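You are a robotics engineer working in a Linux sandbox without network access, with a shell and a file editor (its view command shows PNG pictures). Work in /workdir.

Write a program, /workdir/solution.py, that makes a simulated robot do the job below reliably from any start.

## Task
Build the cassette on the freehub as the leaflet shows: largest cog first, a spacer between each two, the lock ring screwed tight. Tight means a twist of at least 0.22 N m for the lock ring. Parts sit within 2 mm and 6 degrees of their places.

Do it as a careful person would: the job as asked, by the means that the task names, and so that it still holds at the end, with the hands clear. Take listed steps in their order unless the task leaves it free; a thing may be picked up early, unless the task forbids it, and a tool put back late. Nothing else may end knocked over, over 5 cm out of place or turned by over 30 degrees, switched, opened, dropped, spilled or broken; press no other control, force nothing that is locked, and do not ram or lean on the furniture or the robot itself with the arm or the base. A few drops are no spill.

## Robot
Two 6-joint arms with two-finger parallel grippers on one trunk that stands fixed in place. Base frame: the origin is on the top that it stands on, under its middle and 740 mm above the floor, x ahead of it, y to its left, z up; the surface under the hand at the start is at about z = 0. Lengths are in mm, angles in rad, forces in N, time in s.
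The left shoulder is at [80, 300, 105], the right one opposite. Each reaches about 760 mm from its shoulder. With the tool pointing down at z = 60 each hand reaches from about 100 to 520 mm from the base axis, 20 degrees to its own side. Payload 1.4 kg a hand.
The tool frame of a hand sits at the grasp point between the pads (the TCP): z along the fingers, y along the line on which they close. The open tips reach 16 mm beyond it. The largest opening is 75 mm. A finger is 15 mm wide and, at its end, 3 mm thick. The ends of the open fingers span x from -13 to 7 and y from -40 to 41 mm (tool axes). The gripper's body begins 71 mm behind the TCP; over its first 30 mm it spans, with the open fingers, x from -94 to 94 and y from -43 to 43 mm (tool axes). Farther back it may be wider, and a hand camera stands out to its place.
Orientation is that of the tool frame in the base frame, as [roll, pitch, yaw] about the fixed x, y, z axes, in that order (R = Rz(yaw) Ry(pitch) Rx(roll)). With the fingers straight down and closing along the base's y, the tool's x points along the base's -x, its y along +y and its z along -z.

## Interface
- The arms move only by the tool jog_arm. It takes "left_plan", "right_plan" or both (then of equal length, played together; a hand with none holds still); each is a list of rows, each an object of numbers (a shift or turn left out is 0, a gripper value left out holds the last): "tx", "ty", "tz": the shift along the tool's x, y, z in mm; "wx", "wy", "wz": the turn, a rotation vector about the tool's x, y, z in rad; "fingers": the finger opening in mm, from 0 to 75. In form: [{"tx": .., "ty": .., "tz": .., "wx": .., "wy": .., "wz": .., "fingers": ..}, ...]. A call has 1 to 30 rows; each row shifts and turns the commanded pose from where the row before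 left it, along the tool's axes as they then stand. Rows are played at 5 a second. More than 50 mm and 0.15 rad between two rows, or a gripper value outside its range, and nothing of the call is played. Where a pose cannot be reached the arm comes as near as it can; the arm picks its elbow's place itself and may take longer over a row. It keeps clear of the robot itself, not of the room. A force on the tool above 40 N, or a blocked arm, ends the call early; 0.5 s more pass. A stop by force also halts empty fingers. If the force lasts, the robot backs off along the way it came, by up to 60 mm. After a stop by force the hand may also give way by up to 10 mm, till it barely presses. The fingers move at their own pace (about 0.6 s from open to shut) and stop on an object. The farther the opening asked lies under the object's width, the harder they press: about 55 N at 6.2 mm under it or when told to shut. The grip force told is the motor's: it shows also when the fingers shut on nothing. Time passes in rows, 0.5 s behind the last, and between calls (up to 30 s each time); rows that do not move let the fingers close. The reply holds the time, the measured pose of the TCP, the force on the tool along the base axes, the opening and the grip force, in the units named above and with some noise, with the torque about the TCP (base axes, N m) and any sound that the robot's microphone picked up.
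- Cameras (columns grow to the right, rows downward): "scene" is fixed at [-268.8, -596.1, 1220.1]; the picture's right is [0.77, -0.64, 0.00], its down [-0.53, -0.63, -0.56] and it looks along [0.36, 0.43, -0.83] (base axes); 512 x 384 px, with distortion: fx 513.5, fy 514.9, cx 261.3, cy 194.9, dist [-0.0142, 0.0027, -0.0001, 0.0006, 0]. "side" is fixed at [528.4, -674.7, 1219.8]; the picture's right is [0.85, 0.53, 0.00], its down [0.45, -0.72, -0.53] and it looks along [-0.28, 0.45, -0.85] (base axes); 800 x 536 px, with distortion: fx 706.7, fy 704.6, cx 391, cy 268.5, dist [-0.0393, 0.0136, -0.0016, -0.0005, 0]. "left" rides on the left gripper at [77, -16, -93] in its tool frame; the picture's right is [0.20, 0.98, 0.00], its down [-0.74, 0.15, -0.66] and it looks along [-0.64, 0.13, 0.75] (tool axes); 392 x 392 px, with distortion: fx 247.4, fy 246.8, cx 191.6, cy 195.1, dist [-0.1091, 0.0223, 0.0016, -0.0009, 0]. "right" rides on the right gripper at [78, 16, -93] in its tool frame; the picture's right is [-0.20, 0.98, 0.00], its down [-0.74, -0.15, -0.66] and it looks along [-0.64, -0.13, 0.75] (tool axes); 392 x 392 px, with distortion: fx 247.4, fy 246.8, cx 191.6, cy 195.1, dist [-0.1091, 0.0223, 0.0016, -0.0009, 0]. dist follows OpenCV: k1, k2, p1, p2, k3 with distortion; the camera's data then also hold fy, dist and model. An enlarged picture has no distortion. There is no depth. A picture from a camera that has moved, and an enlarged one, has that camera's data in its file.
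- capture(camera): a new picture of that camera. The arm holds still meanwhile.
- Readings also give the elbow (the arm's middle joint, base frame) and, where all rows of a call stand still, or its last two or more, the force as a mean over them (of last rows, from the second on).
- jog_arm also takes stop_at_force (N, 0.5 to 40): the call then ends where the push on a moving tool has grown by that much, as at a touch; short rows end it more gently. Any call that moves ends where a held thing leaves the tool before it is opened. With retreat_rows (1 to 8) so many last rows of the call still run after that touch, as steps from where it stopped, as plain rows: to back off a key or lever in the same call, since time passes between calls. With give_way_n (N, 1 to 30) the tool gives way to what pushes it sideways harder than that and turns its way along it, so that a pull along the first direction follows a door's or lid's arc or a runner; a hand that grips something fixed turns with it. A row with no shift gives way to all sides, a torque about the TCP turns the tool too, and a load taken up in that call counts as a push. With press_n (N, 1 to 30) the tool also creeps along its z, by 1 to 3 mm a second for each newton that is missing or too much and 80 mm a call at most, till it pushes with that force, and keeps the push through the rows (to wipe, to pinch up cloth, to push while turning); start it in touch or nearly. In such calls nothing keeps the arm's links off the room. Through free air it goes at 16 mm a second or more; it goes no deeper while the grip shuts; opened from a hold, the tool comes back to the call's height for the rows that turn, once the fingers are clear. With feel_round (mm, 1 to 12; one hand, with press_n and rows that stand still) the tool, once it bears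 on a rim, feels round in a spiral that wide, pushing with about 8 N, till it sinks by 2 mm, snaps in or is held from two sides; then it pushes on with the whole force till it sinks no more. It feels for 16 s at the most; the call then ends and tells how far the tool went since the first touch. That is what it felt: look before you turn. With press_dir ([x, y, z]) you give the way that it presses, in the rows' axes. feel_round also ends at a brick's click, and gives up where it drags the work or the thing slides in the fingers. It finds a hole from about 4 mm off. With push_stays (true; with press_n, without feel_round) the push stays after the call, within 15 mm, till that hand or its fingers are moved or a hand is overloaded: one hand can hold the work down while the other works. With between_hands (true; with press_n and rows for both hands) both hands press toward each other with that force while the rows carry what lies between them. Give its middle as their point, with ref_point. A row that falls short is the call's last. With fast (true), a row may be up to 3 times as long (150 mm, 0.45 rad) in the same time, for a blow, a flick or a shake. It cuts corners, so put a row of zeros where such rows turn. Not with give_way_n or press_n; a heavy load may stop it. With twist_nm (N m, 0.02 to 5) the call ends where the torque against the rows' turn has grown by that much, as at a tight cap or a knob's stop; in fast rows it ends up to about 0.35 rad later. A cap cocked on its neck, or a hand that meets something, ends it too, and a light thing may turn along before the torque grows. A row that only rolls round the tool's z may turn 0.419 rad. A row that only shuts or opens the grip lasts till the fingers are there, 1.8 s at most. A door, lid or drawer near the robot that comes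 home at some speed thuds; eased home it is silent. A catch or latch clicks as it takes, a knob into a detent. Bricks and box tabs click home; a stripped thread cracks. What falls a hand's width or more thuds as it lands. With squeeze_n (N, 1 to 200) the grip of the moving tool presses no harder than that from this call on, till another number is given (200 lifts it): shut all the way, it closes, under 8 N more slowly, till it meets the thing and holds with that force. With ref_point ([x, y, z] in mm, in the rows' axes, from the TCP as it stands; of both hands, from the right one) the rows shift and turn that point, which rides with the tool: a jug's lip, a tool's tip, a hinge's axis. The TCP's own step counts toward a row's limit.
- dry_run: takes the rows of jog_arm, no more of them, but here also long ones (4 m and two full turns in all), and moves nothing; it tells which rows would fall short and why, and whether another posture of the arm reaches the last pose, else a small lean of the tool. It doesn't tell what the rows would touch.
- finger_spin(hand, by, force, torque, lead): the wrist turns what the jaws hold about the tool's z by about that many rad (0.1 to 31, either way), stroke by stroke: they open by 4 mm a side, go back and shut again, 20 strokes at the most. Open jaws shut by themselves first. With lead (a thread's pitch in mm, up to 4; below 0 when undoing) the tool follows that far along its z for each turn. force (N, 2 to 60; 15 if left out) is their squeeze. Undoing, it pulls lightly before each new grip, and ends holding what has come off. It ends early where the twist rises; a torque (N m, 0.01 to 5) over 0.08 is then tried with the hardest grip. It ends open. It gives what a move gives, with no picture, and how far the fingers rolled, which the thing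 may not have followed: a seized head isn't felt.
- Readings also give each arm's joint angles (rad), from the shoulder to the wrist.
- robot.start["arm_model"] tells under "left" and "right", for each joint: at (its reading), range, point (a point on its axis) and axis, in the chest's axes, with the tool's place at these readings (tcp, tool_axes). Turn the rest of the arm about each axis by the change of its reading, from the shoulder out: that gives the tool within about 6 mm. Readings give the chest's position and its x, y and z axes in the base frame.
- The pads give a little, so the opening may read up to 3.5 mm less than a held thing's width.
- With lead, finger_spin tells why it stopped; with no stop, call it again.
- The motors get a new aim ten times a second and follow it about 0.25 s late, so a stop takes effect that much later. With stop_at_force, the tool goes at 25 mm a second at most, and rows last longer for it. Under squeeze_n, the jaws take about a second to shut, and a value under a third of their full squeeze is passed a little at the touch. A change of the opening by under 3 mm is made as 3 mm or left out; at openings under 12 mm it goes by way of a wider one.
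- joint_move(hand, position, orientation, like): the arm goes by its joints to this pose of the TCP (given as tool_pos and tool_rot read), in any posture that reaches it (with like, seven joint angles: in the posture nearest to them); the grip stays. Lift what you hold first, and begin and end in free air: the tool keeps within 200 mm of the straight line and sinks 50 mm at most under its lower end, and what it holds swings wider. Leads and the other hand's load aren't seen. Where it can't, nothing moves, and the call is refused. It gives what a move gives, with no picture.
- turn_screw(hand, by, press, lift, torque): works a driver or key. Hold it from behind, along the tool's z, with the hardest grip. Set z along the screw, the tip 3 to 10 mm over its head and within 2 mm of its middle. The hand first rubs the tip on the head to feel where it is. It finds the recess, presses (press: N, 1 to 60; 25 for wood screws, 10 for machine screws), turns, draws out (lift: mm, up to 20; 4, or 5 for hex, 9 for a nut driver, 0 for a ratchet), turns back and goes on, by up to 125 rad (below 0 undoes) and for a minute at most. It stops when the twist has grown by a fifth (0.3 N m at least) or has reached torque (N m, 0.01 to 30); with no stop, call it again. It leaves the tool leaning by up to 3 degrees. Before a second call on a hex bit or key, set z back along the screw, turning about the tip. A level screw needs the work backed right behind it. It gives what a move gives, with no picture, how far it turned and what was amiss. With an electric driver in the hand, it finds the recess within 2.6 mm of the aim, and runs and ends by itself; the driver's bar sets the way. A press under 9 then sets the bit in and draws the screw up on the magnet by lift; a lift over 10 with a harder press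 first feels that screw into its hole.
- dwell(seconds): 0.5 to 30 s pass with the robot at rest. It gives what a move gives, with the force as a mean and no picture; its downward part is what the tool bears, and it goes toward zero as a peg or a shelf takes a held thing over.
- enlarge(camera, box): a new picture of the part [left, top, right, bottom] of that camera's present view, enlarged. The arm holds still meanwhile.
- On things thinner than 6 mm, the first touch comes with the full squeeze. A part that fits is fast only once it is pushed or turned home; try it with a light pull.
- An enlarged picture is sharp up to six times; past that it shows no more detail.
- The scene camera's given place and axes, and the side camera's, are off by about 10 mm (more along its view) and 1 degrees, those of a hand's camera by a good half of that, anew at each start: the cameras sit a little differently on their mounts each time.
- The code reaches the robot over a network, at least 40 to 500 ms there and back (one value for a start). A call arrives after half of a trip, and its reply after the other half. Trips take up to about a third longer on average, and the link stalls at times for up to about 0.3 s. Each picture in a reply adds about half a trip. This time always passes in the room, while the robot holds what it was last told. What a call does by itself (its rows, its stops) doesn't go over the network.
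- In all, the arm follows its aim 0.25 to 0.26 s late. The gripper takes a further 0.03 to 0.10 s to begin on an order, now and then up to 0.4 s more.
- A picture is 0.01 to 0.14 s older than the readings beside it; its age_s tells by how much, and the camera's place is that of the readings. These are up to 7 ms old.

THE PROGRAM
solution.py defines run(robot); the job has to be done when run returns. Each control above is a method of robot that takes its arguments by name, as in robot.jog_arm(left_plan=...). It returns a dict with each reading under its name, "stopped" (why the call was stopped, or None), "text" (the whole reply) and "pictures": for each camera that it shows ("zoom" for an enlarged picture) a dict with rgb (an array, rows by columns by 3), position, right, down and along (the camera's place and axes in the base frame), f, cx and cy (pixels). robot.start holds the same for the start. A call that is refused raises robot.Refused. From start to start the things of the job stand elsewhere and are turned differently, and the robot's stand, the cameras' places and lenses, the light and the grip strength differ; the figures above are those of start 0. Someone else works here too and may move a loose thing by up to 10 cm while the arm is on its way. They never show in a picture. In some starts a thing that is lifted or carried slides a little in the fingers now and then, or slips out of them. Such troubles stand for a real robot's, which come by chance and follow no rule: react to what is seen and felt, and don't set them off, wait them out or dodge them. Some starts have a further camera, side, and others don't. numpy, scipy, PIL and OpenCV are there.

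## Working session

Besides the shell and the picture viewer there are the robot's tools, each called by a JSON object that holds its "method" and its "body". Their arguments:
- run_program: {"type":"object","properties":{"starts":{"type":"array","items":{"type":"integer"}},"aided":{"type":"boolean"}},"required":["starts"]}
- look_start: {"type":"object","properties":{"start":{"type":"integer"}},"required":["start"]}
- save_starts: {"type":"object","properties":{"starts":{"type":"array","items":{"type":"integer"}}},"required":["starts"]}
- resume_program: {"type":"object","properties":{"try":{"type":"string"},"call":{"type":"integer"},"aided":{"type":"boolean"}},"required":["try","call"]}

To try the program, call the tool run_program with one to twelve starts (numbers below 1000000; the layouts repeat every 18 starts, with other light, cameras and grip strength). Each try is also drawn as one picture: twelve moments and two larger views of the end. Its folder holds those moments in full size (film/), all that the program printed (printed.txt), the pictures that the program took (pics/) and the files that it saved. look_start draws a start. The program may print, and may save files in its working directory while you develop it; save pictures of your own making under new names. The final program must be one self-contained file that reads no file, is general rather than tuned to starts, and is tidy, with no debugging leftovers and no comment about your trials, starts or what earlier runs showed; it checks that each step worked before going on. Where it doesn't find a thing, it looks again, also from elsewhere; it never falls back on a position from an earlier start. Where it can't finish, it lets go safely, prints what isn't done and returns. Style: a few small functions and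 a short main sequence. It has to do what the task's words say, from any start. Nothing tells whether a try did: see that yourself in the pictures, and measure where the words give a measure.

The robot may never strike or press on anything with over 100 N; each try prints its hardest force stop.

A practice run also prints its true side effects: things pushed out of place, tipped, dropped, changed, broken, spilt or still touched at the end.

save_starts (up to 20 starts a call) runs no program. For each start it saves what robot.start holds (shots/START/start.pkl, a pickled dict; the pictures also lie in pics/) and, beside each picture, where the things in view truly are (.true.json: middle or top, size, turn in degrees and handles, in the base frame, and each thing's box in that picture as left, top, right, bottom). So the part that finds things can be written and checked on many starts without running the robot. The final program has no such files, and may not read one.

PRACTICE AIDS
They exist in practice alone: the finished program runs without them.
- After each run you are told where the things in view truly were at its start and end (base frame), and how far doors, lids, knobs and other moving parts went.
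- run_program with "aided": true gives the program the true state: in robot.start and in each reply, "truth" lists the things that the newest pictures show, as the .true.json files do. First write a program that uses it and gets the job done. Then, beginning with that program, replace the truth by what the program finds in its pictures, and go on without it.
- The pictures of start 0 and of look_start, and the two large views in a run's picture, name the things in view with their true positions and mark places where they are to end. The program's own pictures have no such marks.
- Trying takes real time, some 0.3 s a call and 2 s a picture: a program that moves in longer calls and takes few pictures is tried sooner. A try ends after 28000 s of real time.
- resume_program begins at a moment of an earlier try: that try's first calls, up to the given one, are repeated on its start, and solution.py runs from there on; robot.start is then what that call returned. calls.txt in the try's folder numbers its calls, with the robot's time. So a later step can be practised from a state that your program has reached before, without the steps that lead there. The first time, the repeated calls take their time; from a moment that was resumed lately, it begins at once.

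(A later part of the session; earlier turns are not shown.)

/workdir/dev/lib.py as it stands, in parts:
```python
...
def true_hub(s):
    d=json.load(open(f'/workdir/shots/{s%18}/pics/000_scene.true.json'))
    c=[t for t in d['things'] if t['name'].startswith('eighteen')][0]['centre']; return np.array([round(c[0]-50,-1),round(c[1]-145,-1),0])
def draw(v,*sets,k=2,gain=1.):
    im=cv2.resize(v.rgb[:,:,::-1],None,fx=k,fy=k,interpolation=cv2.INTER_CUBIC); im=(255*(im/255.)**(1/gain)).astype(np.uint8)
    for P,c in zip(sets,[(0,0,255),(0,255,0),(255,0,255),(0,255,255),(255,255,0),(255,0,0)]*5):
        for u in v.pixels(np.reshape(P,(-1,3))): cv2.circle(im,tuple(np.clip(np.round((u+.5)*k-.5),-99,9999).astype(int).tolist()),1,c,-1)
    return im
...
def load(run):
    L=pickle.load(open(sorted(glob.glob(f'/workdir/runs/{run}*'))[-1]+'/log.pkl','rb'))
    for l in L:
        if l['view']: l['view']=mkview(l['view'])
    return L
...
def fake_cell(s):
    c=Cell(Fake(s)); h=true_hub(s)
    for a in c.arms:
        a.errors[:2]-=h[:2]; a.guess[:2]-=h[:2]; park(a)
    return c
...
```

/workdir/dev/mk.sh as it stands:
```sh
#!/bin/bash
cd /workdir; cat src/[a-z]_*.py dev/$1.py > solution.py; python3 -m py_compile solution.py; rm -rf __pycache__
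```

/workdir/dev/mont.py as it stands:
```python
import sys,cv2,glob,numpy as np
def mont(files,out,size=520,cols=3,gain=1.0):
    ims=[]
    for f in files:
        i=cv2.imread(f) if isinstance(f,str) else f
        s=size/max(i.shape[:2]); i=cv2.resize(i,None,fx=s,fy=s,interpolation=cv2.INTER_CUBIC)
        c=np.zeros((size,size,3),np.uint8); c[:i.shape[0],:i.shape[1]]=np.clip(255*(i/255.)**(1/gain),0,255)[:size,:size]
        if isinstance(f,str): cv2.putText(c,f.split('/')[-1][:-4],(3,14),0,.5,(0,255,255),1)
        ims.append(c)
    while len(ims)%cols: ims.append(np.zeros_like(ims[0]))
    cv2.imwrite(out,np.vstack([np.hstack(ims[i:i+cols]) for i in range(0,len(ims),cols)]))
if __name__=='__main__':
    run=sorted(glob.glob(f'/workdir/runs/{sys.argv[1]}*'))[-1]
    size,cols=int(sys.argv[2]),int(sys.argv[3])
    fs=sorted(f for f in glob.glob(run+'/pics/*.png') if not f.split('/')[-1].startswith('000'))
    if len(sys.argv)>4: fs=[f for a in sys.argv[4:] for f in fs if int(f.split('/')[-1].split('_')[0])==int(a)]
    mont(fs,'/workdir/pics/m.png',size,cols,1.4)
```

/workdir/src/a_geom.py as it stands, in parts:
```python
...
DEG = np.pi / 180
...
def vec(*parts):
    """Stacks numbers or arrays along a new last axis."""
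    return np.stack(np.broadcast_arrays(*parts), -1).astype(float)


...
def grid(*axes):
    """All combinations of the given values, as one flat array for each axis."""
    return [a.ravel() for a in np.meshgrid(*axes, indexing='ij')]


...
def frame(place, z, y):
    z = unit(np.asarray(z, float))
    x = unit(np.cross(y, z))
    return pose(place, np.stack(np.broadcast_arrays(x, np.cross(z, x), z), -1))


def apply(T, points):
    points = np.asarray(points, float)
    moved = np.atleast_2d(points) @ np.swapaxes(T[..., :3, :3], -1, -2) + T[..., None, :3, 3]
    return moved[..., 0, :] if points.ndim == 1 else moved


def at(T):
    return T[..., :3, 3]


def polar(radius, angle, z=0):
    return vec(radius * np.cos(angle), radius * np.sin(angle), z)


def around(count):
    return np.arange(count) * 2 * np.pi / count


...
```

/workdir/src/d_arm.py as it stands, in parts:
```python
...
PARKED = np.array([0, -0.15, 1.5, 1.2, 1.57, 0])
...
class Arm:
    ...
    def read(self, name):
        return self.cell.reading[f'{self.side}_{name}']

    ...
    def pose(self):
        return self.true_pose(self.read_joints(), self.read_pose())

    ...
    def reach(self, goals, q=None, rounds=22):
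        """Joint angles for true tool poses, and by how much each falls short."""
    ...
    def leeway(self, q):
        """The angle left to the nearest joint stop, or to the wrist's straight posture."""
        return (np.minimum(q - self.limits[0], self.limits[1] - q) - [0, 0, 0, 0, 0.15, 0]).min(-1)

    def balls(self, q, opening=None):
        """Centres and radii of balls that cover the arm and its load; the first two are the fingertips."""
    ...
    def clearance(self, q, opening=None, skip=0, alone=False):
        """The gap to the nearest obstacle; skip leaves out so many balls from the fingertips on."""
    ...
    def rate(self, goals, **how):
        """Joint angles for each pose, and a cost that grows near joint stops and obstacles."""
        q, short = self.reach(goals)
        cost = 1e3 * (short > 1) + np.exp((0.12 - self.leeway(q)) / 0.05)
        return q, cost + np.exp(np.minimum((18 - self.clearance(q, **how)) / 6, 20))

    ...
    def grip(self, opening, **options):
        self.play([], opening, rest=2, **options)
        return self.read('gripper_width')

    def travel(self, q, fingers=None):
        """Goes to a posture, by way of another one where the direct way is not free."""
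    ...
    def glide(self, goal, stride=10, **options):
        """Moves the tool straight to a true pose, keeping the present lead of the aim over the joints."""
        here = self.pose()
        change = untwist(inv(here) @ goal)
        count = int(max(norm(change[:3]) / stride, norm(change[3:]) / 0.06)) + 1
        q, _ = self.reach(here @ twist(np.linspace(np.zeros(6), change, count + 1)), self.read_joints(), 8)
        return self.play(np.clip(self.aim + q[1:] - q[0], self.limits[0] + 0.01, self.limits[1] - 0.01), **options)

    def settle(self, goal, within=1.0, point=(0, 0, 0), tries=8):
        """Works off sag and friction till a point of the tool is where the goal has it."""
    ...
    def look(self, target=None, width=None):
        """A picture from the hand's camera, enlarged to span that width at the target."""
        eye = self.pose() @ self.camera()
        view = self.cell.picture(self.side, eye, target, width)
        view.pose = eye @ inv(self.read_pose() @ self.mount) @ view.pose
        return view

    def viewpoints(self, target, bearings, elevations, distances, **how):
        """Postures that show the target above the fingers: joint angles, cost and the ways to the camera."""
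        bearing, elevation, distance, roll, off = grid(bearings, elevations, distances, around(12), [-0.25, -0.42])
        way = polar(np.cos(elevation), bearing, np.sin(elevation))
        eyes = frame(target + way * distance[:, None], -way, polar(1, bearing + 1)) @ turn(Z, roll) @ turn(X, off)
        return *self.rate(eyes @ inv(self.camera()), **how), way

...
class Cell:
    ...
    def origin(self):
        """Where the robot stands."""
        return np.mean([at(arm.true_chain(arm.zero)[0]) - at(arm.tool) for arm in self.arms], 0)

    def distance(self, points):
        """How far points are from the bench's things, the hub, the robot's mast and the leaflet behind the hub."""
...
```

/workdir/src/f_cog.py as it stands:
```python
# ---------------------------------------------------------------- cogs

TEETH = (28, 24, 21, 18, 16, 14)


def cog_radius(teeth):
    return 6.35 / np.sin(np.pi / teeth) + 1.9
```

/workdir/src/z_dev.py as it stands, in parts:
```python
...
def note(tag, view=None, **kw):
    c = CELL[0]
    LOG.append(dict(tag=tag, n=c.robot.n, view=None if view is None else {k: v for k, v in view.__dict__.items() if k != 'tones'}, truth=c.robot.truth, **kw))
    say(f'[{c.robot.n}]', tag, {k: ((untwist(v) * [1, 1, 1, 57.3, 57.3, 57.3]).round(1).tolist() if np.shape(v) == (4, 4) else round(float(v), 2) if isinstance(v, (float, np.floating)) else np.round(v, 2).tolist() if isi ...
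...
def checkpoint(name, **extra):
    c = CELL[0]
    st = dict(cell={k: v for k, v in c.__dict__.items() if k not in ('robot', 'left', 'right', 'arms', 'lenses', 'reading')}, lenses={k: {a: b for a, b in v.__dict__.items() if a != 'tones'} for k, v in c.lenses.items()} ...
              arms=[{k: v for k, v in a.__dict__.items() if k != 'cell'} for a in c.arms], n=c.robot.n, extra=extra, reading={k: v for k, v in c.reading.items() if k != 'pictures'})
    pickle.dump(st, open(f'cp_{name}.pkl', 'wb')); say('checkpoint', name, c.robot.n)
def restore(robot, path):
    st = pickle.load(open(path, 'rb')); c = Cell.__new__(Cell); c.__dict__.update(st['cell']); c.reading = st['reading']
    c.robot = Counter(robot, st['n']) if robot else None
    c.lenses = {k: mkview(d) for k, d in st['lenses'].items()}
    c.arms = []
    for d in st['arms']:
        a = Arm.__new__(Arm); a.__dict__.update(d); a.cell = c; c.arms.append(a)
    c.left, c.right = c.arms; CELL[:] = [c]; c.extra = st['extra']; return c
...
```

{"method": "run_program", "body": {"starts": [15,14], "aided": true}}

```text
start 15: the program ran to its end; ended at 130 s after 55 calls; force stops 0; side effects: none; picture: runs/011_start15/film.png
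truly, at the start (base frame, mm): twenty-eight tooth cog middle [340.0, 293.0, 65.0], turned 90.0 degrees; cog spacer middle [273.0, -210.0, 14.0], turned -94.0 degrees; twenty-four tooth cog middle [340.0, 193.0, 57.0], turned 90.0 degrees; cog spacer middle [270.0, -275.0, 17.0], turned -90.0 degrees; twenty-one tooth cog middle [340.0, 393.0, 50.0], turned 90.0 degrees; cog spacer middle [270.0, -350.0, 17.0], turned -90.0 degrees; eighteen tooth cog middle [339.0, 145.0, 44.0], turned 0.0 degrees; cog spacer middle [360.0, -201.0, 17.0], turned -87.0 degrees; sixteen tooth cog middle [339.0, 245.0, 40.0], turned 0.0 degrees; cog spacer middle [357.0, -275.0, 17.0], turned -89.0 degrees; fourteen tooth cog middle [338.0, 345.0, 36.0], turned 0.0 degrees; lock ring middle [366.0, -341.0, 18.0], turned -92.0 degrees; leaflet middle [557.0, 37.0, 133.0], turned -85.0 degrees; enamel mug middle [630.0, -580.0, 40.0], turned -76.0 degrees; small enamel tin middle [630.0, 580.0, 36.0], turned -110.0 degrees
truly, at the end (base frame, mm): twenty-eight tooth cog middle [340.0, 293.0, 65.0], turned 90.0 degrees; cog spacer middle [273.0, -210.0, 14.0], turned -94.0 degrees; twenty-four tooth cog middle [340.0, 193.0, 57.0], turned 90.0 degrees; cog spacer middle [270.0, -275.0, 17.0], turned -90.0 degrees; twenty-one tooth cog middle [340.0, 393.0, 50.0], turned 90.0 degrees; cog spacer middle [270.0, -350.0, 17.0], turned -90.0 degrees; eighteen tooth cog middle [339.0, 145.0, 44.0], turned 0.0 degrees; cog spacer middle [360.0, -201.0, 17.0], turned -87.0 degrees; sixteen tooth cog middle [339.0, 245.0, 40.0], turned 0.0 degrees; cog spacer middle [357.0, -275.0, 17.0], turned -89.0 degrees; fourteen tooth cog middle [338.0, 345.0, 36.0], turned 0.0 degrees; lock ring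 middle [366.0, -341.0, 18.0], turned -92.0 degrees; leaflet middle [557.0, 37.0, 133.0], turned -85.0 degrees; enamel mug middle [630.0, -580.0, 40.0], turned -76.0 degrees; small enamel tin middle [630.0, 580.0, 36.0], turned -110.0 degrees

start 14: the program ran to its end; ended at 172 s after 61 calls; force stops 0; side effects: none; picture: runs/011_start14/film.png
truly, at the start (base frame, mm): twenty-eight tooth cog middle [340.0, 443.0, 65.0], turned 90.0 degrees; cog spacer middle [270.0, -50.0, 17.0], turned -90.0 degrees; twenty-four tooth cog middle [340.0, 343.0, 57.0], turned 90.0 degrees; cog spacer middle [269.0, -136.0, 14.0], turned -82.0 degrees; twenty-one tooth cog middle [340.0, 543.0, 50.0], turned 90.0 degrees; cog spacer middle [270.0, -200.0, 17.0], turned -90.0 degrees; eighteen tooth cog middle [339.0, 295.0, 44.0], turned 0.0 degrees; cog spacer middle [360.0, -50.0, 17.0], turned -90.0 degrees; sixteen tooth cog middle [339.0, 395.0, 40.0], turned 0.0 degrees; cog spacer middle [360.0, -125.0, 17.0], turned -90.0 degrees; fourteen tooth cog middle [338.0, 495.0, 36.0], turned 0.0 degrees; lock ring middle [360.0, -200.0, 20.0], turned -90.0 degrees; enamel mug middle [630.0, -430.0, 40.0], turned -76.0 degrees; leaflet middle [552.0, 28.0, 133.0], turned -90.0 degrees
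truly, at the end (base frame, mm): twenty-eight tooth cog middle [340.0, 443.0, 65.0], turned 90.0 degrees; cog spacer middle [270.0, -50.0, 17.0], turned -90.0 degrees; twenty-four tooth cog middle [340.0, 343.0, 57.0], turned 90.0 degrees; cog spacer middle [269.0, -136.0, 14.0], turned -82.0 degrees; twenty-one tooth cog middle [340.0, 543.0, 50.0], turned 90.0 degrees; cog spacer middle [270.0, -200.0, 17.0], turned -90.0 degrees; eighteen tooth cog middle [339.0, 295.0, 44.0], turned 0.0 degrees; cog spacer middle [360.0, -50.0, 17.0], turned -90.0 degrees; sixteen tooth cog middle [339.0, 395.0, 40.0], turned 0.0 degrees; cog spacer middle [360.0, -125.0, 17.0], turned -90.0 degrees; fourteen tooth cog middle [338.0, 495.0, 36.0], turned 0.0 degrees; lock ring middle [360.0, -200.0, 20.0], turned -90.0 degrees; enamel mug middle [630.0, -430.0, 40.0], turned -76.0 degrees; leaflet middle [552.0, 28.0, 133.0], turned -90.0 degrees
```

```bash
cd /workdir; cat runs/011*/dev.txt
```

```text
[16] find {'T': [12.4, 145.9, 57.1, -7.8, -1.5, -8.2], 'score': 2.12}
[19] find {'T': [49.2, 199.1, 47.1, -0.2, 1.0, -6.9], 'score': 3.63}
[23] hub {'T': [-11.7, -29.0, 76.8, -3.9, -0.9, 2.4], 'share': 0.71}
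[27] hub {'T': [-1.1, 5.2, 66.1, 0.6, 0.5, -0.1], 'share': 0.9}
[30] hub {'T': [-3.1, -2.0, 70.2, -0.4, 0.0, -0.4], 'share': 0.73}
[32] hub {'T': [0.6, 0.3, 68.4, -0.4, 0.1, -0.1], 'share': 0.84}
[35] hub {'T': [-0.1, -0.2, 70.6, -0.0, 0.2, -0.2], 'share': 0.79}
[37] hub {'T': [0.0, 0.1, 70.2, -0.1, 0.1, 0.2], 'share': 0.78}
[39] hub {'T': [0.1, 1.0, 69.8, -0.1, -0.3, 0.0], 'share': 0.81}
[43] hub {'T': [-24.4, -13.6, 87.6, 2.4, -1.3, -2.7], 'share': 0.78}
[46] hub {'T': [-1.1, 0.1, 68.8, -0.1, -0.1, -0.1], 'share': 0.8}
[49] hub {'T': [1.3, 0.3, 75.6, 0.6, 0.2, -0.5], 'share': 0.84}
[51] hub {'T': [0.3, 0.2, 69.0, 0.3, 0.0, -0.4], 'share': 0.89}
[54] hub {'T': [0.5, -2.1, 68.8, -0.2, 0.3, -0.2], 'share': 0.86}
[56] hub {'T': [0.4, -1.7, 70.5, -0.4, -0.3, -0.3], 'share': 0.71}
[59] hub {'T': [1.5, -0.5, 70.6, -0.2, -0.1, -0.6], 'share': 0.77}
left [-280.52 -155.6     0.25] [ 0.15 -0.73  0.38 -0.   -0.    0.77  1.93  0.38 -3.85  0.    0.3   0.22 -0.31 -0.05  0.  ] [ 6.77 -6.51 -6.23] [ 0.    0.08 -0.51] [1.21 0.76 1.67 0.88 0.8  0.56 1.42]
right [-279.67 -154.31    1.25] [-1.   -1.13 -0.43 -0.   -0.21  0.88  1.57 -2.71 -1.95  0.    0.97  0.45  0.53  0.08 -0.  ] [-5.75 -4.9   7.99] [-0.36  0.04 -0.36] [1.53 1.85 0.36 1.12 1.01 1.54 1.98]
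origin [-291.75 -149.43    3.82]
checkpoint ready 61
[16] find {'T': [17.3, -2.7, 51.9, 0.9, -0.7, 0.9], 'score': 3.39}
[20] hub {'T': [10.7, -8.5, 67.4, -1.2, 0.9, 2.9], 'share': 0.76}
[24] hub {'T': [-5.2, 2.0, 66.8, -0.2, 1.0, -0.2], 'share': 0.9}
[26] hub {'T': [-1.2, -0.8, 69.9, -0.6, 0.1, -0.9], 'share': 0.75}
[29] hub {'T': [-1.4, -0.6, 70.0, 0.2, 0.0, 0.0], 'share': 0.82}
[31] hub {'T': [2.8, 0.0, 70.7, -0.0, -0.2, -0.2], 'share': 0.83}
[33] hub {'T': [-0.6, -0.5, 70.1, 0.1, 0.0, 0.0], 'share': 0.75}
[36] hub {'T': [0.6, -0.0, 69.7, -0.2, -0.3, -0.1], 'share': 0.81}
[40] hub {'T': [9.9, 3.4, 83.9, 2.3, -4.0, 2.5], 'share': 0.71}
[43] hub {'T': [-3.3, -4.9, 63.4, -1.9, 1.3, -1.0], 'share': 0.87}
[45] hub {'T': [0.8, 0.5, 66.2, -0.2, -0.0, 0.6], 'share': 0.82}
[47] hub {'T': [1.4, -0.3, 70.0, 0.2, -0.3, -0.9], 'share': 0.85}
[49] hub {'T': [0.6, -0.9, 69.1, -0.2, -0.4, -0.2], 'share': 0.85}
[52] hub {'T': [1.1, -0.5, 71.7, 0.2, -0.4, -0.5], 'share': 0.84}
[54] hub {'T': [-0.8, -0.0, 71.0, -0.0, 0.3, -0.2], 'share': 0.83}
left [-287.58    0.62    0.44] [ 0.93 -0.44  0.02 -0.   -0.59  0.39 -0.18 -0.75 -2.02  0.    0.31 -0.15  0.18 -0.1  -0.  ] [ 1.42 -2.54 -7.36] [ 0.26 -0.18  0.63] [1.07 1.24 2.08 0.86 1.24 0.75 0.82]
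right [-277.2    -4.51   -2.46] [-0.79 -0.37 -0.74 -0.   -0.51  0.13  3.35 -2.36  2.06  0.    0.53 -0.32  0.18  0.16 -0.  ] [-8.65  1.1   2.16] [-0.06  0.75 -0.29] [3.61 1.82 2.84 1.3  1.34 1.03 1.27]
origin [-290.29   -0.27    4.21]
checkpoint ready 55
```

```bash
cd /workdir/dev; cat > u2.py <<'E'
from lib import *
for s in (0,13,8,15,6,17,14):
    c=fake_cell(s); c.ground=26; R=c.right; L=c.left
    for a in c.arms: c.reading[a.side+'_gripper_width']=8
    print('start',s,true_hub(s))
    for r in (36,52):
      for side in (0,25):
        b,t=grid(np.arange(180,360,5)*DEG,np.array([0,8,15])*DEG)
        way=polar(np.cos(t),b,np.sin(t))
        G=frame(vec(0,0,133),-way,Z)@pose([-side,0,-np.sqrt(r*r-side*side)])
        q,short=R.reach(G); lw=np.where(short<1,R.leeway(q),-1); cl=R.clearance(q,skip=6)
        print('  r',r,'side',side,end=': ')
        for tt in (0,8,15):
            m=(abs(t/DEG-tt)<.1); i=np.flatnonzero(m)[np.argmax(np.minimum(lw,cl/100)[m])]; print(f't{tt} b{b[i]/DEG:.0f} lee{lw[i]:.2f} cl{cl[i]:.0f}',q[i],end=' | ')
        print()
    q,cost,way=L.viewpoints(vec(0,0,130),around(12),np.array([60,70,80,89])*DEG,[130,160,200])
    for el in (60,70,80,89):
        m=abs(np.arcsin(way[:,2])/DEG-el)<.5; print('   obs',el,(cost[m]<.5).sum(),cost[m].min().round(2),end='')
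    print()
E
python3 u2.py
```

```text
start 0 [240. -50.   0.]
  r 36 side 0: t0 b265 lee0.10 cl56 [ 0.21  0.09  2.91 -1.44  0.3   1.57] | t8 b260 lee0.19 cl63 [ 0.23 -0.32  2.87 -0.64  0.43  1.26] | t15 b260 lee0.32 cl64 [ 0.26 -0.42  2.73 -0.17  0.5   1.06] | 
  r 36 side 25: t0 b265 lee0.12 cl34 [ 0.22  0.17  2.81 -1.41  0.31  1.57] | t8 b260 lee0.24 cl47 [ 0.23 -0.17  2.78 -0.69  0.43  1.26] | t15 b255 lee0.32 cl59 [ 0.26 -0.36  2.73 -0.31  0.58  1.15] | 
  r 52 side 0: t0 b260 lee0.05 cl61 [ 0.15  0.02  3.   -1.45  0.32  1.57] | t8 b260 lee0.17 cl75 [ 0.16 -0.37  2.86 -0.51  0.36  1.19] | t15 b255 lee0.26 cl80 [ 0.2  -0.58  2.79 -0.1   0.53  1.1 ] | 
  r 52 side 25: t0 b260 lee0.10 cl46 [ 0.14  0.1   2.9  -1.43  0.31  1.57] | t8 b255 lee0.19 cl62 [ 0.15 -0.32  2.86 -0.64  0.43  1.26] | t15 b255 lee0.32 cl65 [ 0.18 -0.42  2.72 -0.16  0.51  1.06] | 
   obs 60 53 0.0   obs 70 34 0.0   obs 80 24 0.02   obs 89 24 0.18
start 13 [240.  50.   0.]
  r 36 side 0: t0 b275 lee0.20 cl40 [ 0.56  0.29  2.61 -1.34  0.48  1.57] | t8 b270 lee0.42 cl54 [ 0.59  0.04  2.62 -0.84  0.6   1.37] | t15 b270 lee0.47 cl57 [ 0.6  -0.06  2.52 -0.44  0.65  1.21] | 
  r 36 side 25: t0 b270 lee0.21 cl26 [ 0.57  0.32  2.58 -1.32  0.57  1.57] | t8 b260 lee0.40 cl47 [ 0.61  0.04  2.66 -0.93  0.8   1.43] | t15 b260 lee0.49 cl50 [ 0.62 -0.07  2.57 -0.57  0.83  1.32] | 
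  r 52 side 0: t0 b275 lee0.19 cl38 [ 0.51  0.28  2.64 -1.35  0.42  1.57] | t8 b270 lee0.37 cl54 [ 0.54 -0.    2.64 -0.8   0.55  1.34] | t15 b265 lee0.45 cl69 [ 0.59 -0.18  2.61 -0.45  0.71  1.26] | 
  r 52 side 25: t0 b270 lee0.20 cl26 [ 0.51  0.29  2.62 -1.34  0.51  1.57] | t8 b265 lee0.43 cl40 [ 0.53  0.03  2.63 -0.85  0.63  1.38] | t15 b260 lee0.46 cl54 [ 0.57 -0.15  2.6  -0.51  0.78  1.3 ] | 
   obs 60 74 0.0   obs 70 56 0.0   obs 80 40 0.03   obs 89 54 0.15
start 8 [290. -50.   0.]
  r 36 side 0: t0 b260 lee0.13 cl56 [ 0.18  0.18  2.79 -1.4   0.35  1.57] | t8 b255 lee0.28 cl63 [ 0.2  -0.15  2.77 -0.75  0.48  1.3 ] | t15 b255 lee0.36 cl64 [ 0.22 -0.26  2.65 -0.29  0.54  1.11] | 
  r 36 side 25: t0 b260 lee0.17 cl43 [ 0.18  0.25  2.68 -1.36  0.36  1.57] | t8 b250 lee0.31 cl58 [ 0.2  -0.09  2.75 -0.83  0.57  1.35] | t15 b250 lee0.41 cl60 [ 0.22 -0.2   2.64 -0.41  0.62  1.19] | 
  r 52 side 0: t0 b260 lee0.11 cl61 [ 0.12  0.17  2.81 -1.41  0.29  1.57] | t8 b255 lee0.24 cl78 [ 0.14 -0.2   2.78 -0.66  0.42  1.25] | t15 b250 lee0.33 cl80 [ 0.18 -0.4   2.72 -0.27  0.59  1.16] | 
  r 52 side 25: t0 b255 lee0.13 cl57 [ 0.11  0.19  2.79 -1.4   0.38  1.57] | t8 b250 lee0.28 cl73 [ 0.13 -0.16  2.77 -0.75  0.5   1.31] | t15 b250 lee0.37 cl77 [ 0.15 -0.27  2.65 -0.3   0.56  1.13] | 
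   obs 60 59 0.0   obs 70 40 0.0   obs 80 18 0.05   obs 89 0 0.82
start 15 [290.   0.   0.]
  r 36 side 0: t0 b265 lee0.18 cl56 [ 0.35  0.26  2.67 -1.36  0.44  1.57] | t8 b260 lee0.38 cl63 [ 0.38 -0.01  2.66 -0.82  0.57  1.35] | t15 b260 lee0.44 cl64 [ 0.4  -0.11  2.56 -0.41  0.62  1.19] | 
  r 36 side 25: t0 b265 lee0.22 cl34 [ 0.35  0.33  2.55 -1.31  0.44  1.57] | t8 b255 lee0.42 cl56 [ 0.38  0.04  2.64 -0.88  0.65  1.39] | t15 b255 lee0.51 cl59 [ 0.39 -0.06  2.54 -0.49  0.7   1.24] | 
  r 52 side 0: t0 b265 lee0.17 cl60 [ 0.3   0.25  2.69 -1.37  0.39  1.57] | t8 b260 lee0.33 cl75 [ 0.32 -0.05  2.68 -0.78  0.52  1.32] | t15 b255 lee0.41 cl80 [ 0.37 -0.24  2.64 -0.41  0.68  1.23] | 
  r 52 side 25: t0 b265 lee0.19 cl36 [ 0.29  0.31  2.59 -1.33  0.37  1.57] | t8 b255 lee0.38 cl62 [ 0.32 -0.02  2.67 -0.83  0.59  1.36] | t15 b255 lee0.46 cl65 [ 0.33 -0.13  2.56 -0.42  0.64  1.21] | 
   obs 60 73 0.0   obs 70 57 0.0   obs 80 38 0.09   obs 89 0 0.56
start 6 [290.  50.   0.]
  r 36 side 0: t0 b270 lee0.24 cl49 [ 0.49  0.36  2.51 -1.29  0.49  1.57] | t8 b260 lee0.47 cl63 [ 0.55  0.09  2.59 -0.89  0.73  1.41] | t15 b260 lee0.56 cl64 [ 0.56 -0.02  2.5  -0.53  0.77  1.29] | 
  r 36 side 25: t0 b265 lee0.26 cl34 [ 0.5   0.38  2.47 -1.28  0.58  1.57] | t8 b255 lee0.50 cl56 [ 0.54  0.13  2.56 -0.92  0.81  1.44] | t15 b255 lee0.58 cl59 [ 0.55  0.03  2.47 -0.58  0.84  1.33] | 
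  r 52 side 0: t0 b270 lee0.23 cl49 [ 0.45  0.34  2.54 -1.31  0.45  1.57] | t8 b260 lee0.43 cl75 [ 0.5   0.04  2.62 -0.87  0.69  1.4 ] | t15 b260 lee0.54 cl79 [ 0.52 -0.07  2.52 -0.48  0.73  1.27] | 
  r 52 side 25: t0 b270 lee0.25 cl26 [ 0.43  0.4   2.43 -1.26  0.43  1.57] | t8 b260 lee0.47 cl51 [ 0.47  0.12  2.53 -0.85  0.65  1.39] | t15 b255 lee0.55 cl65 [ 0.5  -0.04  2.51 -0.53  0.8   1.31] | 
   obs 60 87 0.0   obs 70 72 0.0   obs 80 60 0.01   obs 89 48 0.12
start 17 [290. 100.   0.]
  r 36 side 0: t0 b275 lee0.33 cl40 [ 0.61  0.46  2.32 -1.21  0.52  1.57] | t8 b260 lee0.58 cl63 [ 0.68  0.19  2.47 -0.91  0.87  1.45] | t15 b260 lee0.66 cl64 [ 0.7   0.1   2.39 -0.58  0.9   1.36] | 
  r 36 side 25: t0 b265 lee0.31 cl34 [ 0.62  0.45  2.35 -1.22  0.71  1.57] | t8 b255 lee0.59 cl56 [ 0.68  0.22  2.44 -0.92  0.94  1.47] | t15 b250 lee0.63 cl60 [ 0.72  0.09  2.42 -0.65  1.08  1.43] | 
  r 52 side 0: t0 b275 lee0.29 cl38 [ 0.57  0.45  2.35 -1.22  0.48  1.57] | t8 b260 lee0.54 cl75 [ 0.65  0.14  2.52 -0.9   0.83  1.44] | t15 b260 lee0.63 cl79 [ 0.66  0.04  2.43 -0.55  0.87  1.34] | 
  r 52 side 25: t0 b265 lee0.29 cl36 [ 0.58  0.42  2.4  -1.25  0.66  1.57] | t8 b255 lee0.55 cl62 [ 0.64  0.16  2.5  -0.91  0.91  1.46] | t15 b255 lee0.64 cl65 [ 0.65  0.07  2.41 -0.58  0.94  1.37] | 
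   obs 60 94 0.0   obs 70 74 0.0   obs 80 50 0.02   obs 89 35 0.13
start 14 [290. 150.   0.]
  r 36 side 0: t0 b275 lee0.39 cl40 [ 0.71  0.54  2.18 -1.15  0.63  1.57] | t8 b265 lee0.61 cl63 [ 0.77  0.33  2.27 -0.85  0.86  1.45] | t15 b265 lee0.71 cl64 [ 0.78  0.26  2.19 -0.54  0.89  1.35] | 
  r 36 side 25: t0 b260 lee0.34 cl43 [ 0.76  0.48  2.28 -1.19  0.93  1.57] | t8 b255 lee0.57 cl56 [ 0.79  0.33  2.3  -0.89  1.05  1.49] | t15 b250 lee0.60 cl60 [ 0.83  0.21  2.28 -0.64  1.19  1.46] | 
  r 52 side 0: t0 b275 lee0.37 cl38 [ 0.68  0.52  2.22 -1.17  0.59  1.57] | t8 b265 lee0.62 cl65 [ 0.74  0.29  2.32 -0.85  0.83  1.44] | t15 b265 lee0.68 cl69 [ 0.75  0.21  2.23 -0.52  0.86  1.34] | 
  r 52 side 25: t0 b265 lee0.35 cl36 [ 0.69  0.49  2.27 -1.19  0.78  1.57] | t8 b255 lee0.57 cl62 [ 0.76  0.27  2.37 -0.9   1.03  1.49] | t15 b255 lee0.64 cl65 [ 0.77  0.18  2.29 -0.6   1.05  1.42] | 
   obs 60 108 0.0   obs 70 76 0.01   obs 80 47 0.09   obs 89 31 0.31
```

```bash
cd /workdir/dev; cat > u3.py <<'E'
from lib import *
import time
rng=np.random.default_rng(0)
for s in (0,14):
    c=fake_cell(s); c.ground=26; R=c.right; L=c.left; hub=true_hub(s)
    for a in c.arms: c.reading[a.side+'_gripper_width']=20
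    N=40000
    C=pose(rng.uniform([150,-80,130],[330,80,260],(N,3))-hub,Rotation.random(N,random_state=1).as_matrix())
    def G(a,r,sg): return frame(polar(r,a),-polar(1,a),sg*Z)
    qr,sr=R.reach(C@G(0.,40,1)); ok=(sr<1)&(R.leeway(qr)>.3)&(R.clearance(qr,alone=True)>25)&(c.distance(at(C))>60); C=C[ok]; qr=qr[ok]; print(s,ok.sum())
    for sg in(1,-1):
      for sep in(90,120,150,180,210,240,270):
        ql,sl=L.reach(C@G(sep*DEG,40,sg)); lw=np.where(sl<1,np.minimum(L.leeway(ql),R.leeway(qr)),-1)
        a,ra=L.balls(ql); b,rb=R.balls(qr); gap=(norm(a[:,2:,None]-b[:,None,2:],axis=-1)-ra[2:,None]-rb[2:]).min((1,2))
        cl=np.minimum(L.clearance(ql,alone=True),gap); good=(lw>.3)&(cl>20); i=np.argmax(np.where(cl>20,lw,-2))
        if good.any(): print(' sg',sg,'sep',sep,good.sum(),'lee %.2f cl %.0f'%(lw[i],cl[i]),(at(C[i])+hub).round(),'n',C[i,:3,2],'rad',C[i,:3,0],qr[i],ql[i])
E
python3 u3.py
```

```text
0 1363
 sg 1 sep 90 59 lee 0.66 cl 31 [272.  17. 199.] n [-0.68  0.45 -0.58] rad [-0.73 -0.48  0.48] [ 1.34 -0.28  2.03  0.47  2.22 -0.29] [ 0.43 -0.2   1.96  0.87  0.85  1.4 ]
 sg 1 sep 120 37 lee 0.55 cl 86 [231.  10. 257.] n [-0.47  0.37 -0.8 ] rad [-0.71 -0.7   0.09] [ 1.57 -0.61  2.46 -0.15  2.36 -0.84] [ 0.46 -0.43  2.07  0.7   0.73  1.39]
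 sg 1 sep 150 5 lee 0.44 cl 49 [306.  46. 221.] n [-0.88  0.18 -0.45] rad [-0.16 -0.98 -0.08] [ 0.64 -0.28  2.6  -0.87  0.8  -0.38] [ 0.22 -0.2   2.03  0.82  0.63  1.61]
 sg 1 sep 210 8 lee 0.46 cl 36 [297. -74. 256.] n [0.55 0.13 0.83] rad [-0.36 -0.86  0.37] [ 0.14 -0.52  2.23  0.53  0.65  1.48] [ 0.74 -0.26  2.54 -0.86  0.81 -0.88]
 sg 1 sep 240 43 lee 0.55 cl 66 [272. -62. 213.] n [0.69 0.34 0.64] rad [-0.17 -0.78  0.6 ] [ 0.25 -0.36  2.07  0.9   0.77  1.34] [ 1.19 -0.45  2.51 -0.36  1.75 -0.67]
 sg 1 sep 270 55 lee 0.63 cl 31 [298. -56. 223.] n [0.7  0.33 0.64] rad [-0.23 -0.74  0.63] [ 0.29 -0.32  1.97  0.88  0.88  1.42] [ 1.25 -0.21  1.96  0.34  2.05 -0.54]
 sg -1 sep 120 259 lee 0.78 cl 67 [296. -53. 218.] n [-0.83  0.13 -0.54] rad [-0.38 -0.84  0.39] [ 0.61 -0.67  2.28  0.42  1.08 -0.85] [ 0.82 -0.27  1.99  0.4   1.06 -0.94]
 sg -1 sep 150 86 lee 0.59 cl 92 [169.  22. 218.] n [-0.98 -0.1  -0.17] rad [ 0.07 -0.98  0.19] [ 0.83 -0.71  2.47  0.08  0.78 -0.37] [ 0.95 -0.89  2.38  0.44  1.15 -0.34]
 sg -1 sep 180 3 lee 0.38 cl 98 [201.  -3. 227.] n [-0.99  0.01  0.13] rad [-0.01 -1.    0.02] [ 0.56 -0.71  2.63 -0.31  0.57  0.1 ] [ 0.57 -0.68  2.68 -0.47  0.57  0.17]
 sg -1 sep 210 2 lee 0.34 cl 78 [259. -41. 232.] n [-0.09  0.06  0.99] rad [-0.3  -0.95  0.03] [ 0.27 -0.6   2.71 -0.48  0.57  1.42] [ 0.59 -0.22  2.68 -1.    0.81  1.58]
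 sg -1 sep 240 2 lee 0.36 cl 64 [325. -43. 250.] n [-0.02  0.18  0.98] rad [-0.43 -0.89  0.15] [ 0.25 -0.47  2.43 -0.15  0.71  1.29] [ 0.69 -0.17  2.69 -1.12  1.3   1.7 ]
 sg -1 sep 270 5 lee 0.39 cl 42 [325. -43. 250.] n [-0.02  0.18  0.98] rad [-0.43 -0.89  0.15] [ 0.25 -0.47  2.43 -0.15  0.71  1.29] [ 1.15 -0.22  2.67 -1.    2.28  1.64]
14 1878
 sg 1 sep 90 78 lee 0.59 cl 31 [307. -47. 219.] n [-0.6   0.54 -0.58] rad [-0.79 -0.47  0.39] [ 1.16 -0.52  2.21  0.37  2.15 -0.41] [0.6  0.07 1.57 0.95 1.   1.44]
 sg 1 sep 120 55 lee 0.57 cl 86 [298.  68. 227.] n [-0.73  0.31 -0.61] rad [-0.45 -0.89  0.09] [ 1.03 -0.41  2.46 -0.38  1.5  -0.67] [ 0.23 -0.3   1.94  0.96  0.83  1.39]
 sg 1 sep 150 12 lee 0.39 cl 42 [295.  64. 199.] n [-0.86  0.16 -0.49] rad [-0.15 -0.99 -0.06] [ 0.73 -0.22  2.64 -0.92  0.88 -0.46] [ 0.16 -0.26  2.17  0.76  0.58  1.52]
 sg 1 sep 210 5 lee 0.36 cl 39 [290. -64. 207.] n [0.9  0.28 0.35] rad [ 0.06 -0.86  0.51] [ 0.15 -0.06  1.94  1.13  0.55  1.3 ] [ 0.82 -0.32  2.64 -0.81  1.1  -0.33]
 sg 1 sep 240 63 lee 0.50 cl 27 [293. -20. 194.] n [0.75 0.39 0.53] rad [-0.03 -0.79  0.62] [ 0.36 -0.12  1.95  0.85  0.76  1.43] [ 1.04 -0.56  2.55 -0.23  1.64 -0.56]
 sg 1 sep 270 83 lee 0.59 cl 31 [270. -36. 221.] n [0.62 0.42 0.66] rad [-0.26 -0.69  0.68] [ 0.47 -0.39  1.98  0.88  1.05  1.47] [ 1.39 -0.35  2.19  0.15  2.24 -0.5 ]
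 sg -1 sep 120 312 lee 0.80 cl 67 [211. -20. 248.] n [-0.91  0.16 -0.38] rad [-0.34 -0.8   0.49] [ 1.1  -0.64  2.03  0.7   1.51 -0.48] [ 0.88 -0.49  2.    0.62  0.98 -0.76]
 sg -1 sep 150 108 lee 0.59 cl 88 [201.  29. 236.] n [-0.93  0.01 -0.37] rad [-0.07 -0.99  0.15] [ 0.88 -0.71  2.46  0.    0.97 -0.49] [ 0.75 -0.8   2.27  0.53  0.92 -0.68]
 sg -1 sep 180 7 lee 0.37 cl 70 [187. -32. 259.] n [-0.97  0.07 -0.21] rad [-0.1  -0.99  0.14] [ 0.63 -0.92  2.41  0.29  0.74 -0.37] [ 0.73 -0.61  2.68 -0.73  0.64 -0.03]
 sg -1 sep 210 2 lee 0.34 cl 29 [287.   3. 219.] n [-0.1   0.08  0.99] rad [-0.32 -0.95  0.04] [ 0.43 -0.37  2.65 -0.65  0.76  1.41] [ 0.36 -0.1   2.69 -1.2   0.56  1.64]
 sg -1 sep 270 2 lee 0.30 cl 25 [328.  38. 210.] n [-0.    0.05  1.  ] rad [-0.96 -0.28  0.01] [ 1.24 -0.17  2.62 -0.86  2.52  1.54] [ 0.2  -0.06  2.64 -1.11  0.49  1.67]
```

```bash
cd /workdir/src
cat >> f_cog.py <<'E'
def cog_grip(arm, teeth, angle):
    """The tool's pose on a cog, in the cog's frame: fingers on both faces, clear of the bore."""
    radius = max(37.5, cog_radius(teeth) - 8)
    return frame(polar(radius, angle), -polar(1, angle), Z if arm.side == 'right' else -Z)


def cog_balls(teeth):
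    return np.c_[np.vstack([polar(cog_radius(teeth) - 6, around(10)), polar(0.3 * cog_radius(teeth), around(4))]), [8] * 14]


def carry(arm, held, balls):
    arm.load = np.c_[apply(held, balls[:, :3]), balls[:, 3]]


def back(distance):
    return pose([0, 0, -distance])


E
cat > ../dev/x2.py <<'E'
NAMES={28:'twenty-eight',24:'twenty-four',21:'twenty-one',18:'eighteen',16:'sixteen',14:'fourteen'}
def truth_cogs(s):
    import json
    d=json.load(open(f'/workdir/shots/{s%18}/pics/000_scene.true.json'))['things']
    g=lambda n:np.array([t for t in d if t['name'].startswith(NAMES[n])][0]['centre'])
    hub=np.r_[np.round(g(18)[:2]-[50,145],-1),0]
    return {n:frame(g(n)-hub,-Y,Z) for n in TEETH}
def experiment(robot):
    c=restore(robot,'/workdir/runs/011_start15/cp_ready.pkl'); L,R=c.left,c.right
    c.cogs=truth_cogs(15); c.ground=26
    for tgt,bs,el,d,w in((vec(50,270,50),[-110,-150,180,150],[35,50],[280],420),(vec(50,293,65),[-90,-120,120],[35,50],[190],170)):
        for b in bs:
            q,cost,way=L.viewpoints(tgt,[b*DEG],np.array(el)*DEG,d)
            if cost.min()<2: L.travel(q[cost.argmin()],fingers=25); note('rack',L.look(tgt,w),b=b)
    for n in TEETH:
        C=c.cogs.pop(n); a=np.arange(60,135,3)*DEG; G=C@cog_grip(L,n,a)
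        q,cost=L.rate(G@back(45),opening=30); cost=cost+L.rate(G,opening=30,skip=4)[1]+L.rate(pose([0,0,35])@G)[1]+(a-np.pi/2)**2
        i=cost.argmin(); c.cogs[n]=C; L.travel(q[i],fingers=30); del c.cogs[n]; m=L.settle(G[i]@back(45),1.5)
        note('hover',L.look(at(C),160),a=a[i]/DEG,cost=cost[i],m=m)
        L.glide(G[i]); m=L.settle(G[i]); w=L.grip(0); held=inv(L.pose())@C; note('gripped',L.look(at(C),160),m=m,w=w,F=np.array(L.read('contact_force')),moved=inv(G[i])@L.pose())
        L.glide(pose([0,0,35])@L.pose()); carry(L,held,cog_balls(n)); note('lifted',L.look(at(L.pose()@held),160),w=L.read('gripper_width'))
        H=frame(c.origin()+[210,0,210],[-.87,0,-.5],Y); up=np.arctan2(*(H[:3,:2].T@Z)[::-1])
        goal=H@cog_grip(L,n,up+np.array([1,-1])*60*DEG); goal=goal[at(goal)[:,1].argmax()]
        q,cost=L.rate(goal); L.travel(q); C=L.pose()@held
        q,cost,way=R.viewpoints(at(C),around(18),np.array([10,25,40,55,70])*DEG,[150,190],opening=25)
        face=abs(way@C[:3,2]); i=np.argmin(cost-face); R.travel(q[i],fingers=25)
        note('face',R.look(at(C),2*cog_radius(n)+25),C=C,face=face[i],cost=cost[i],teeth=n); note('bore',R.look(at(C),50),C=C,teeth=n)
        if n==28: checkpoint('held28',held=held)
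        R.travel(PARKED); q,cost=L.rate(frame(vec(-110,60+(28-n)*12,cog_radius(n)*2+20),-Z,Y)); L.travel(q); L.grip(30); L.load=L.load[:0]
    L.travel(PARKED)
E
../dev/mk.sh x2
```

```text
(no output)
```

{"method": "resume_program", "body": {"try": "011_start15", "call": 55}}

```text
start 15: the program ran to its end; ended at 427 s after 146 calls; force stops 0; side effects: none; picture: runs/012_start15/film.png
truly, at the start (base frame, mm): twenty-eight tooth cog middle [340.0, 293.0, 65.0], turned 90.0 degrees; cog spacer middle [273.0, -210.0, 14.0], turned -94.0 degrees; twenty-four tooth cog middle [340.0, 193.0, 57.0], turned 90.0 degrees; cog spacer middle [270.0, -275.0, 17.0], turned -90.0 degrees; twenty-one tooth cog middle [340.0, 393.0, 50.0], turned 90.0 degrees; cog spacer middle [270.0, -350.0, 17.0], turned -90.0 degrees; eighteen tooth cog middle [339.0, 145.0, 44.0], turned 0.0 degrees; cog spacer middle [360.0, -201.0, 17.0], turned -87.0 degrees; sixteen tooth cog middle [339.0, 245.0, 40.0], turned 0.0 degrees; cog spacer middle [357.0, -275.0, 17.0], turned -89.0 degrees; fourteen tooth cog middle [338.0, 345.0, 36.0], turned 0.0 degrees; lock ring middle [366.0, -341.0, 18.0], turned -92.0 degrees; leaflet middle [557.0, 37.0, 133.0], turned -85.0 degrees; enamel mug middle [630.0, -580.0, 40.0], turned -76.0 degrees; small enamel tin middle [630.0, 580.0, 36.0], turned -110.0 degrees
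truly, at the end (base frame, mm): twenty-eight tooth cog middle [178.0, -6.0, 1.0], turned 104.0 degrees; cog spacer middle [273.0, -210.0, 14.0], turned -94.0 degrees; twenty-four tooth cog middle [177.0, 53.0, 3.0], turned 101.0 degrees; cog spacer middle [270.0, -275.0, 17.0], turned -90.0 degrees; twenty-one tooth cog middle [181.0, 190.0, 1.0], turned -106.0 degrees; cog spacer middle [270.0, -350.0, 17.0], turned -90.0 degrees; eighteen tooth cog middle [188.0, 222.0, 4.0], turned -92.0 degrees; cog spacer middle [360.0, -201.0, 17.0], turned -87.0 degrees; sixteen tooth cog middle [178.0, 237.0, 5.0], turned -93.0 degrees; cog spacer middle [357.0, -275.0, 17.0], turned -89.0 degrees; fourteen tooth cog middle [171.0, 261.0, 5.0], turned -82.0 degrees; lock ring middle [366.0, -341.0, 18.0], turned -92.0 degrees; leaflet middle [557.0, 37.0, 133.0], turned -85.0 degrees; enamel mug middle [630.0, -580.0, 40.0], turned -76.0 degrees; small enamel tin middle [630.0, 580.0, 36.0], turned -110.0 degrees
```

```bash
cd /workdir; cat runs/012*/dev.txt
```

```text
[57] rack {'b': -110}
[59] rack {'b': -150}
[61] rack {'b': 180}
[63] rack {'b': 150}
[66] rack {'b': -90}
[68] rack {'b': -120}
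[71] rack {'b': 120}
[78] hover {'a': 105.0, 'cost': 0.09, 'm': 0.89}
[83] gripped {'m': 0.97, 'w': 1.6, 'F': [-0.2, 0.9, 2.2], 'moved': [0.3, 1.1, 1.1, -0.3, 0.1, 0.0]}
[85] lifted {'w': 1.6}
[89] face {'C': [-82.2, 6.4, 205.7, 48.2, -110.5, -28.9], 'face': 0.58, 'cost': 0.13, 'teeth': 28}
[90] bore {'C': [-82.2, 6.4, 205.7, 48.2, -110.5, -28.9], 'teeth': 28}
checkpoint held28 90
[97] hover {'a': 102.0, 'cost': 0.09, 'm': 1.32}
[106] gripped {'m': 0.07, 'w': 1.6, 'F': [-0.6, 1.0, 0.3], 'moved': [-0.2, 0.8, -0.1, -0.2, 0.1, 0.0]}
[108] lifted {'w': 1.6}
[112] face {'C': [-80.7, 4.5, 206.5, 44.7, -111.6, -26.8], 'face': 0.58, 'cost': 0.04, 'teeth': 24}
[113] bore {'C': [-80.7, 4.5, 206.5, 44.7, -111.6, -26.8], 'teeth': 24}
[120] hover {'a': 105.0, 'cost': 0.08, 'm': 1.17}
[124] gripped {'m': 1.0, 'w': 1.6, 'F': [0.0, 1.1, 1.0], 'moved': [-0.1, 1.0, 1.5, -0.1, 0.3, 0.1]}
[126] lifted {'w': 1.6}
[130] face {'C': [-81.6, 3.0, 208.5, 47.5, -111.1, -28.4], 'face': 0.58, 'cost': 0.02, 'teeth': 21}
[131] bore {'C': [-81.6, 3.0, 208.5, 47.5, -111.1, -28.4], 'teeth': 21}
[142] hover {'a': 105.0, 'cost': 0.09, 'm': 1.4}
[146] gripped {'m': 0.86, 'w': 1.2, 'F': [-1.1, 1.0, 1.4], 'moved': [-0.2, 0.8, 0.9, 0.2, 0.1, 0.1]}
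[148] lifted {'w': 1.2}
[152] face {'C': [-78.9, 2.5, 210.4, 48.1, -111.2, -27.1], 'face': 0.58, 'cost': 0.01, 'teeth': 18}
[153] bore {'C': [-78.9, 2.5, 210.4, 48.1, -111.2, -27.1], 'teeth': 18}
[161] hover {'a': 105.0, 'cost': 0.09, 'm': 1.46}
[168] gripped {'m': 0.18, 'w': 0.9, 'F': [-0.6, -0.4, 0.1], 'moved': [-0.1, 0.3, 0.1, 0.1, 0.3, 0.2]}
[170] lifted {'w': 0.9}
[173] face {'C': [-78.1, 2.4, 212.4, 47.6, -111.3, -27.1], 'face': 0.58, 'cost': 0.0, 'teeth': 16}
[174] bore {'C': [-78.1, 2.4, 212.4, 47.6, -111.3, -27.1], 'teeth': 16}
[185] hover {'a': 105.0, 'cost': 0.09, 'm': 1.27}
[189] gripped {'m': 0.92, 'w': 1.2, 'F': [-0.1, -0.6, 1.9], 'moved': [-0.2, 0.5, 1.1, 0.1, 0.3, 0.1]}
[191] lifted {'w': 1.2}
[195] face {'C': [-77.6, 3.2, 213.9, 47.8, -111.4, -26.9], 'face': 0.58, 'cost': 0.0, 'teeth': 14}
[196] bore {'C': [-77.6, 3.2, 213.9, 47.8, -111.4, -26.9], 'teeth': 14}
```

```bash
cd /workdir/dev; python3 - <<'E'
from lib import *
L=load('012')
mont([draw(l['view'],k=1) for l in L if l['tag']=='rack']+[draw(l['view'],k=1) for l in L if l['tag'] in('hover','gripped','lifted')][:3]+[draw(l['view'],k=1) for l in L if l['tag'] in('gripped','lifted')][-2:],'../pics/m.png',392,4)
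mont([draw(l['view'],k=1) for l in L if l['tag'] in('face','bore')],'../pics/a.png',392,4)
E
```

```text
(no output)
```

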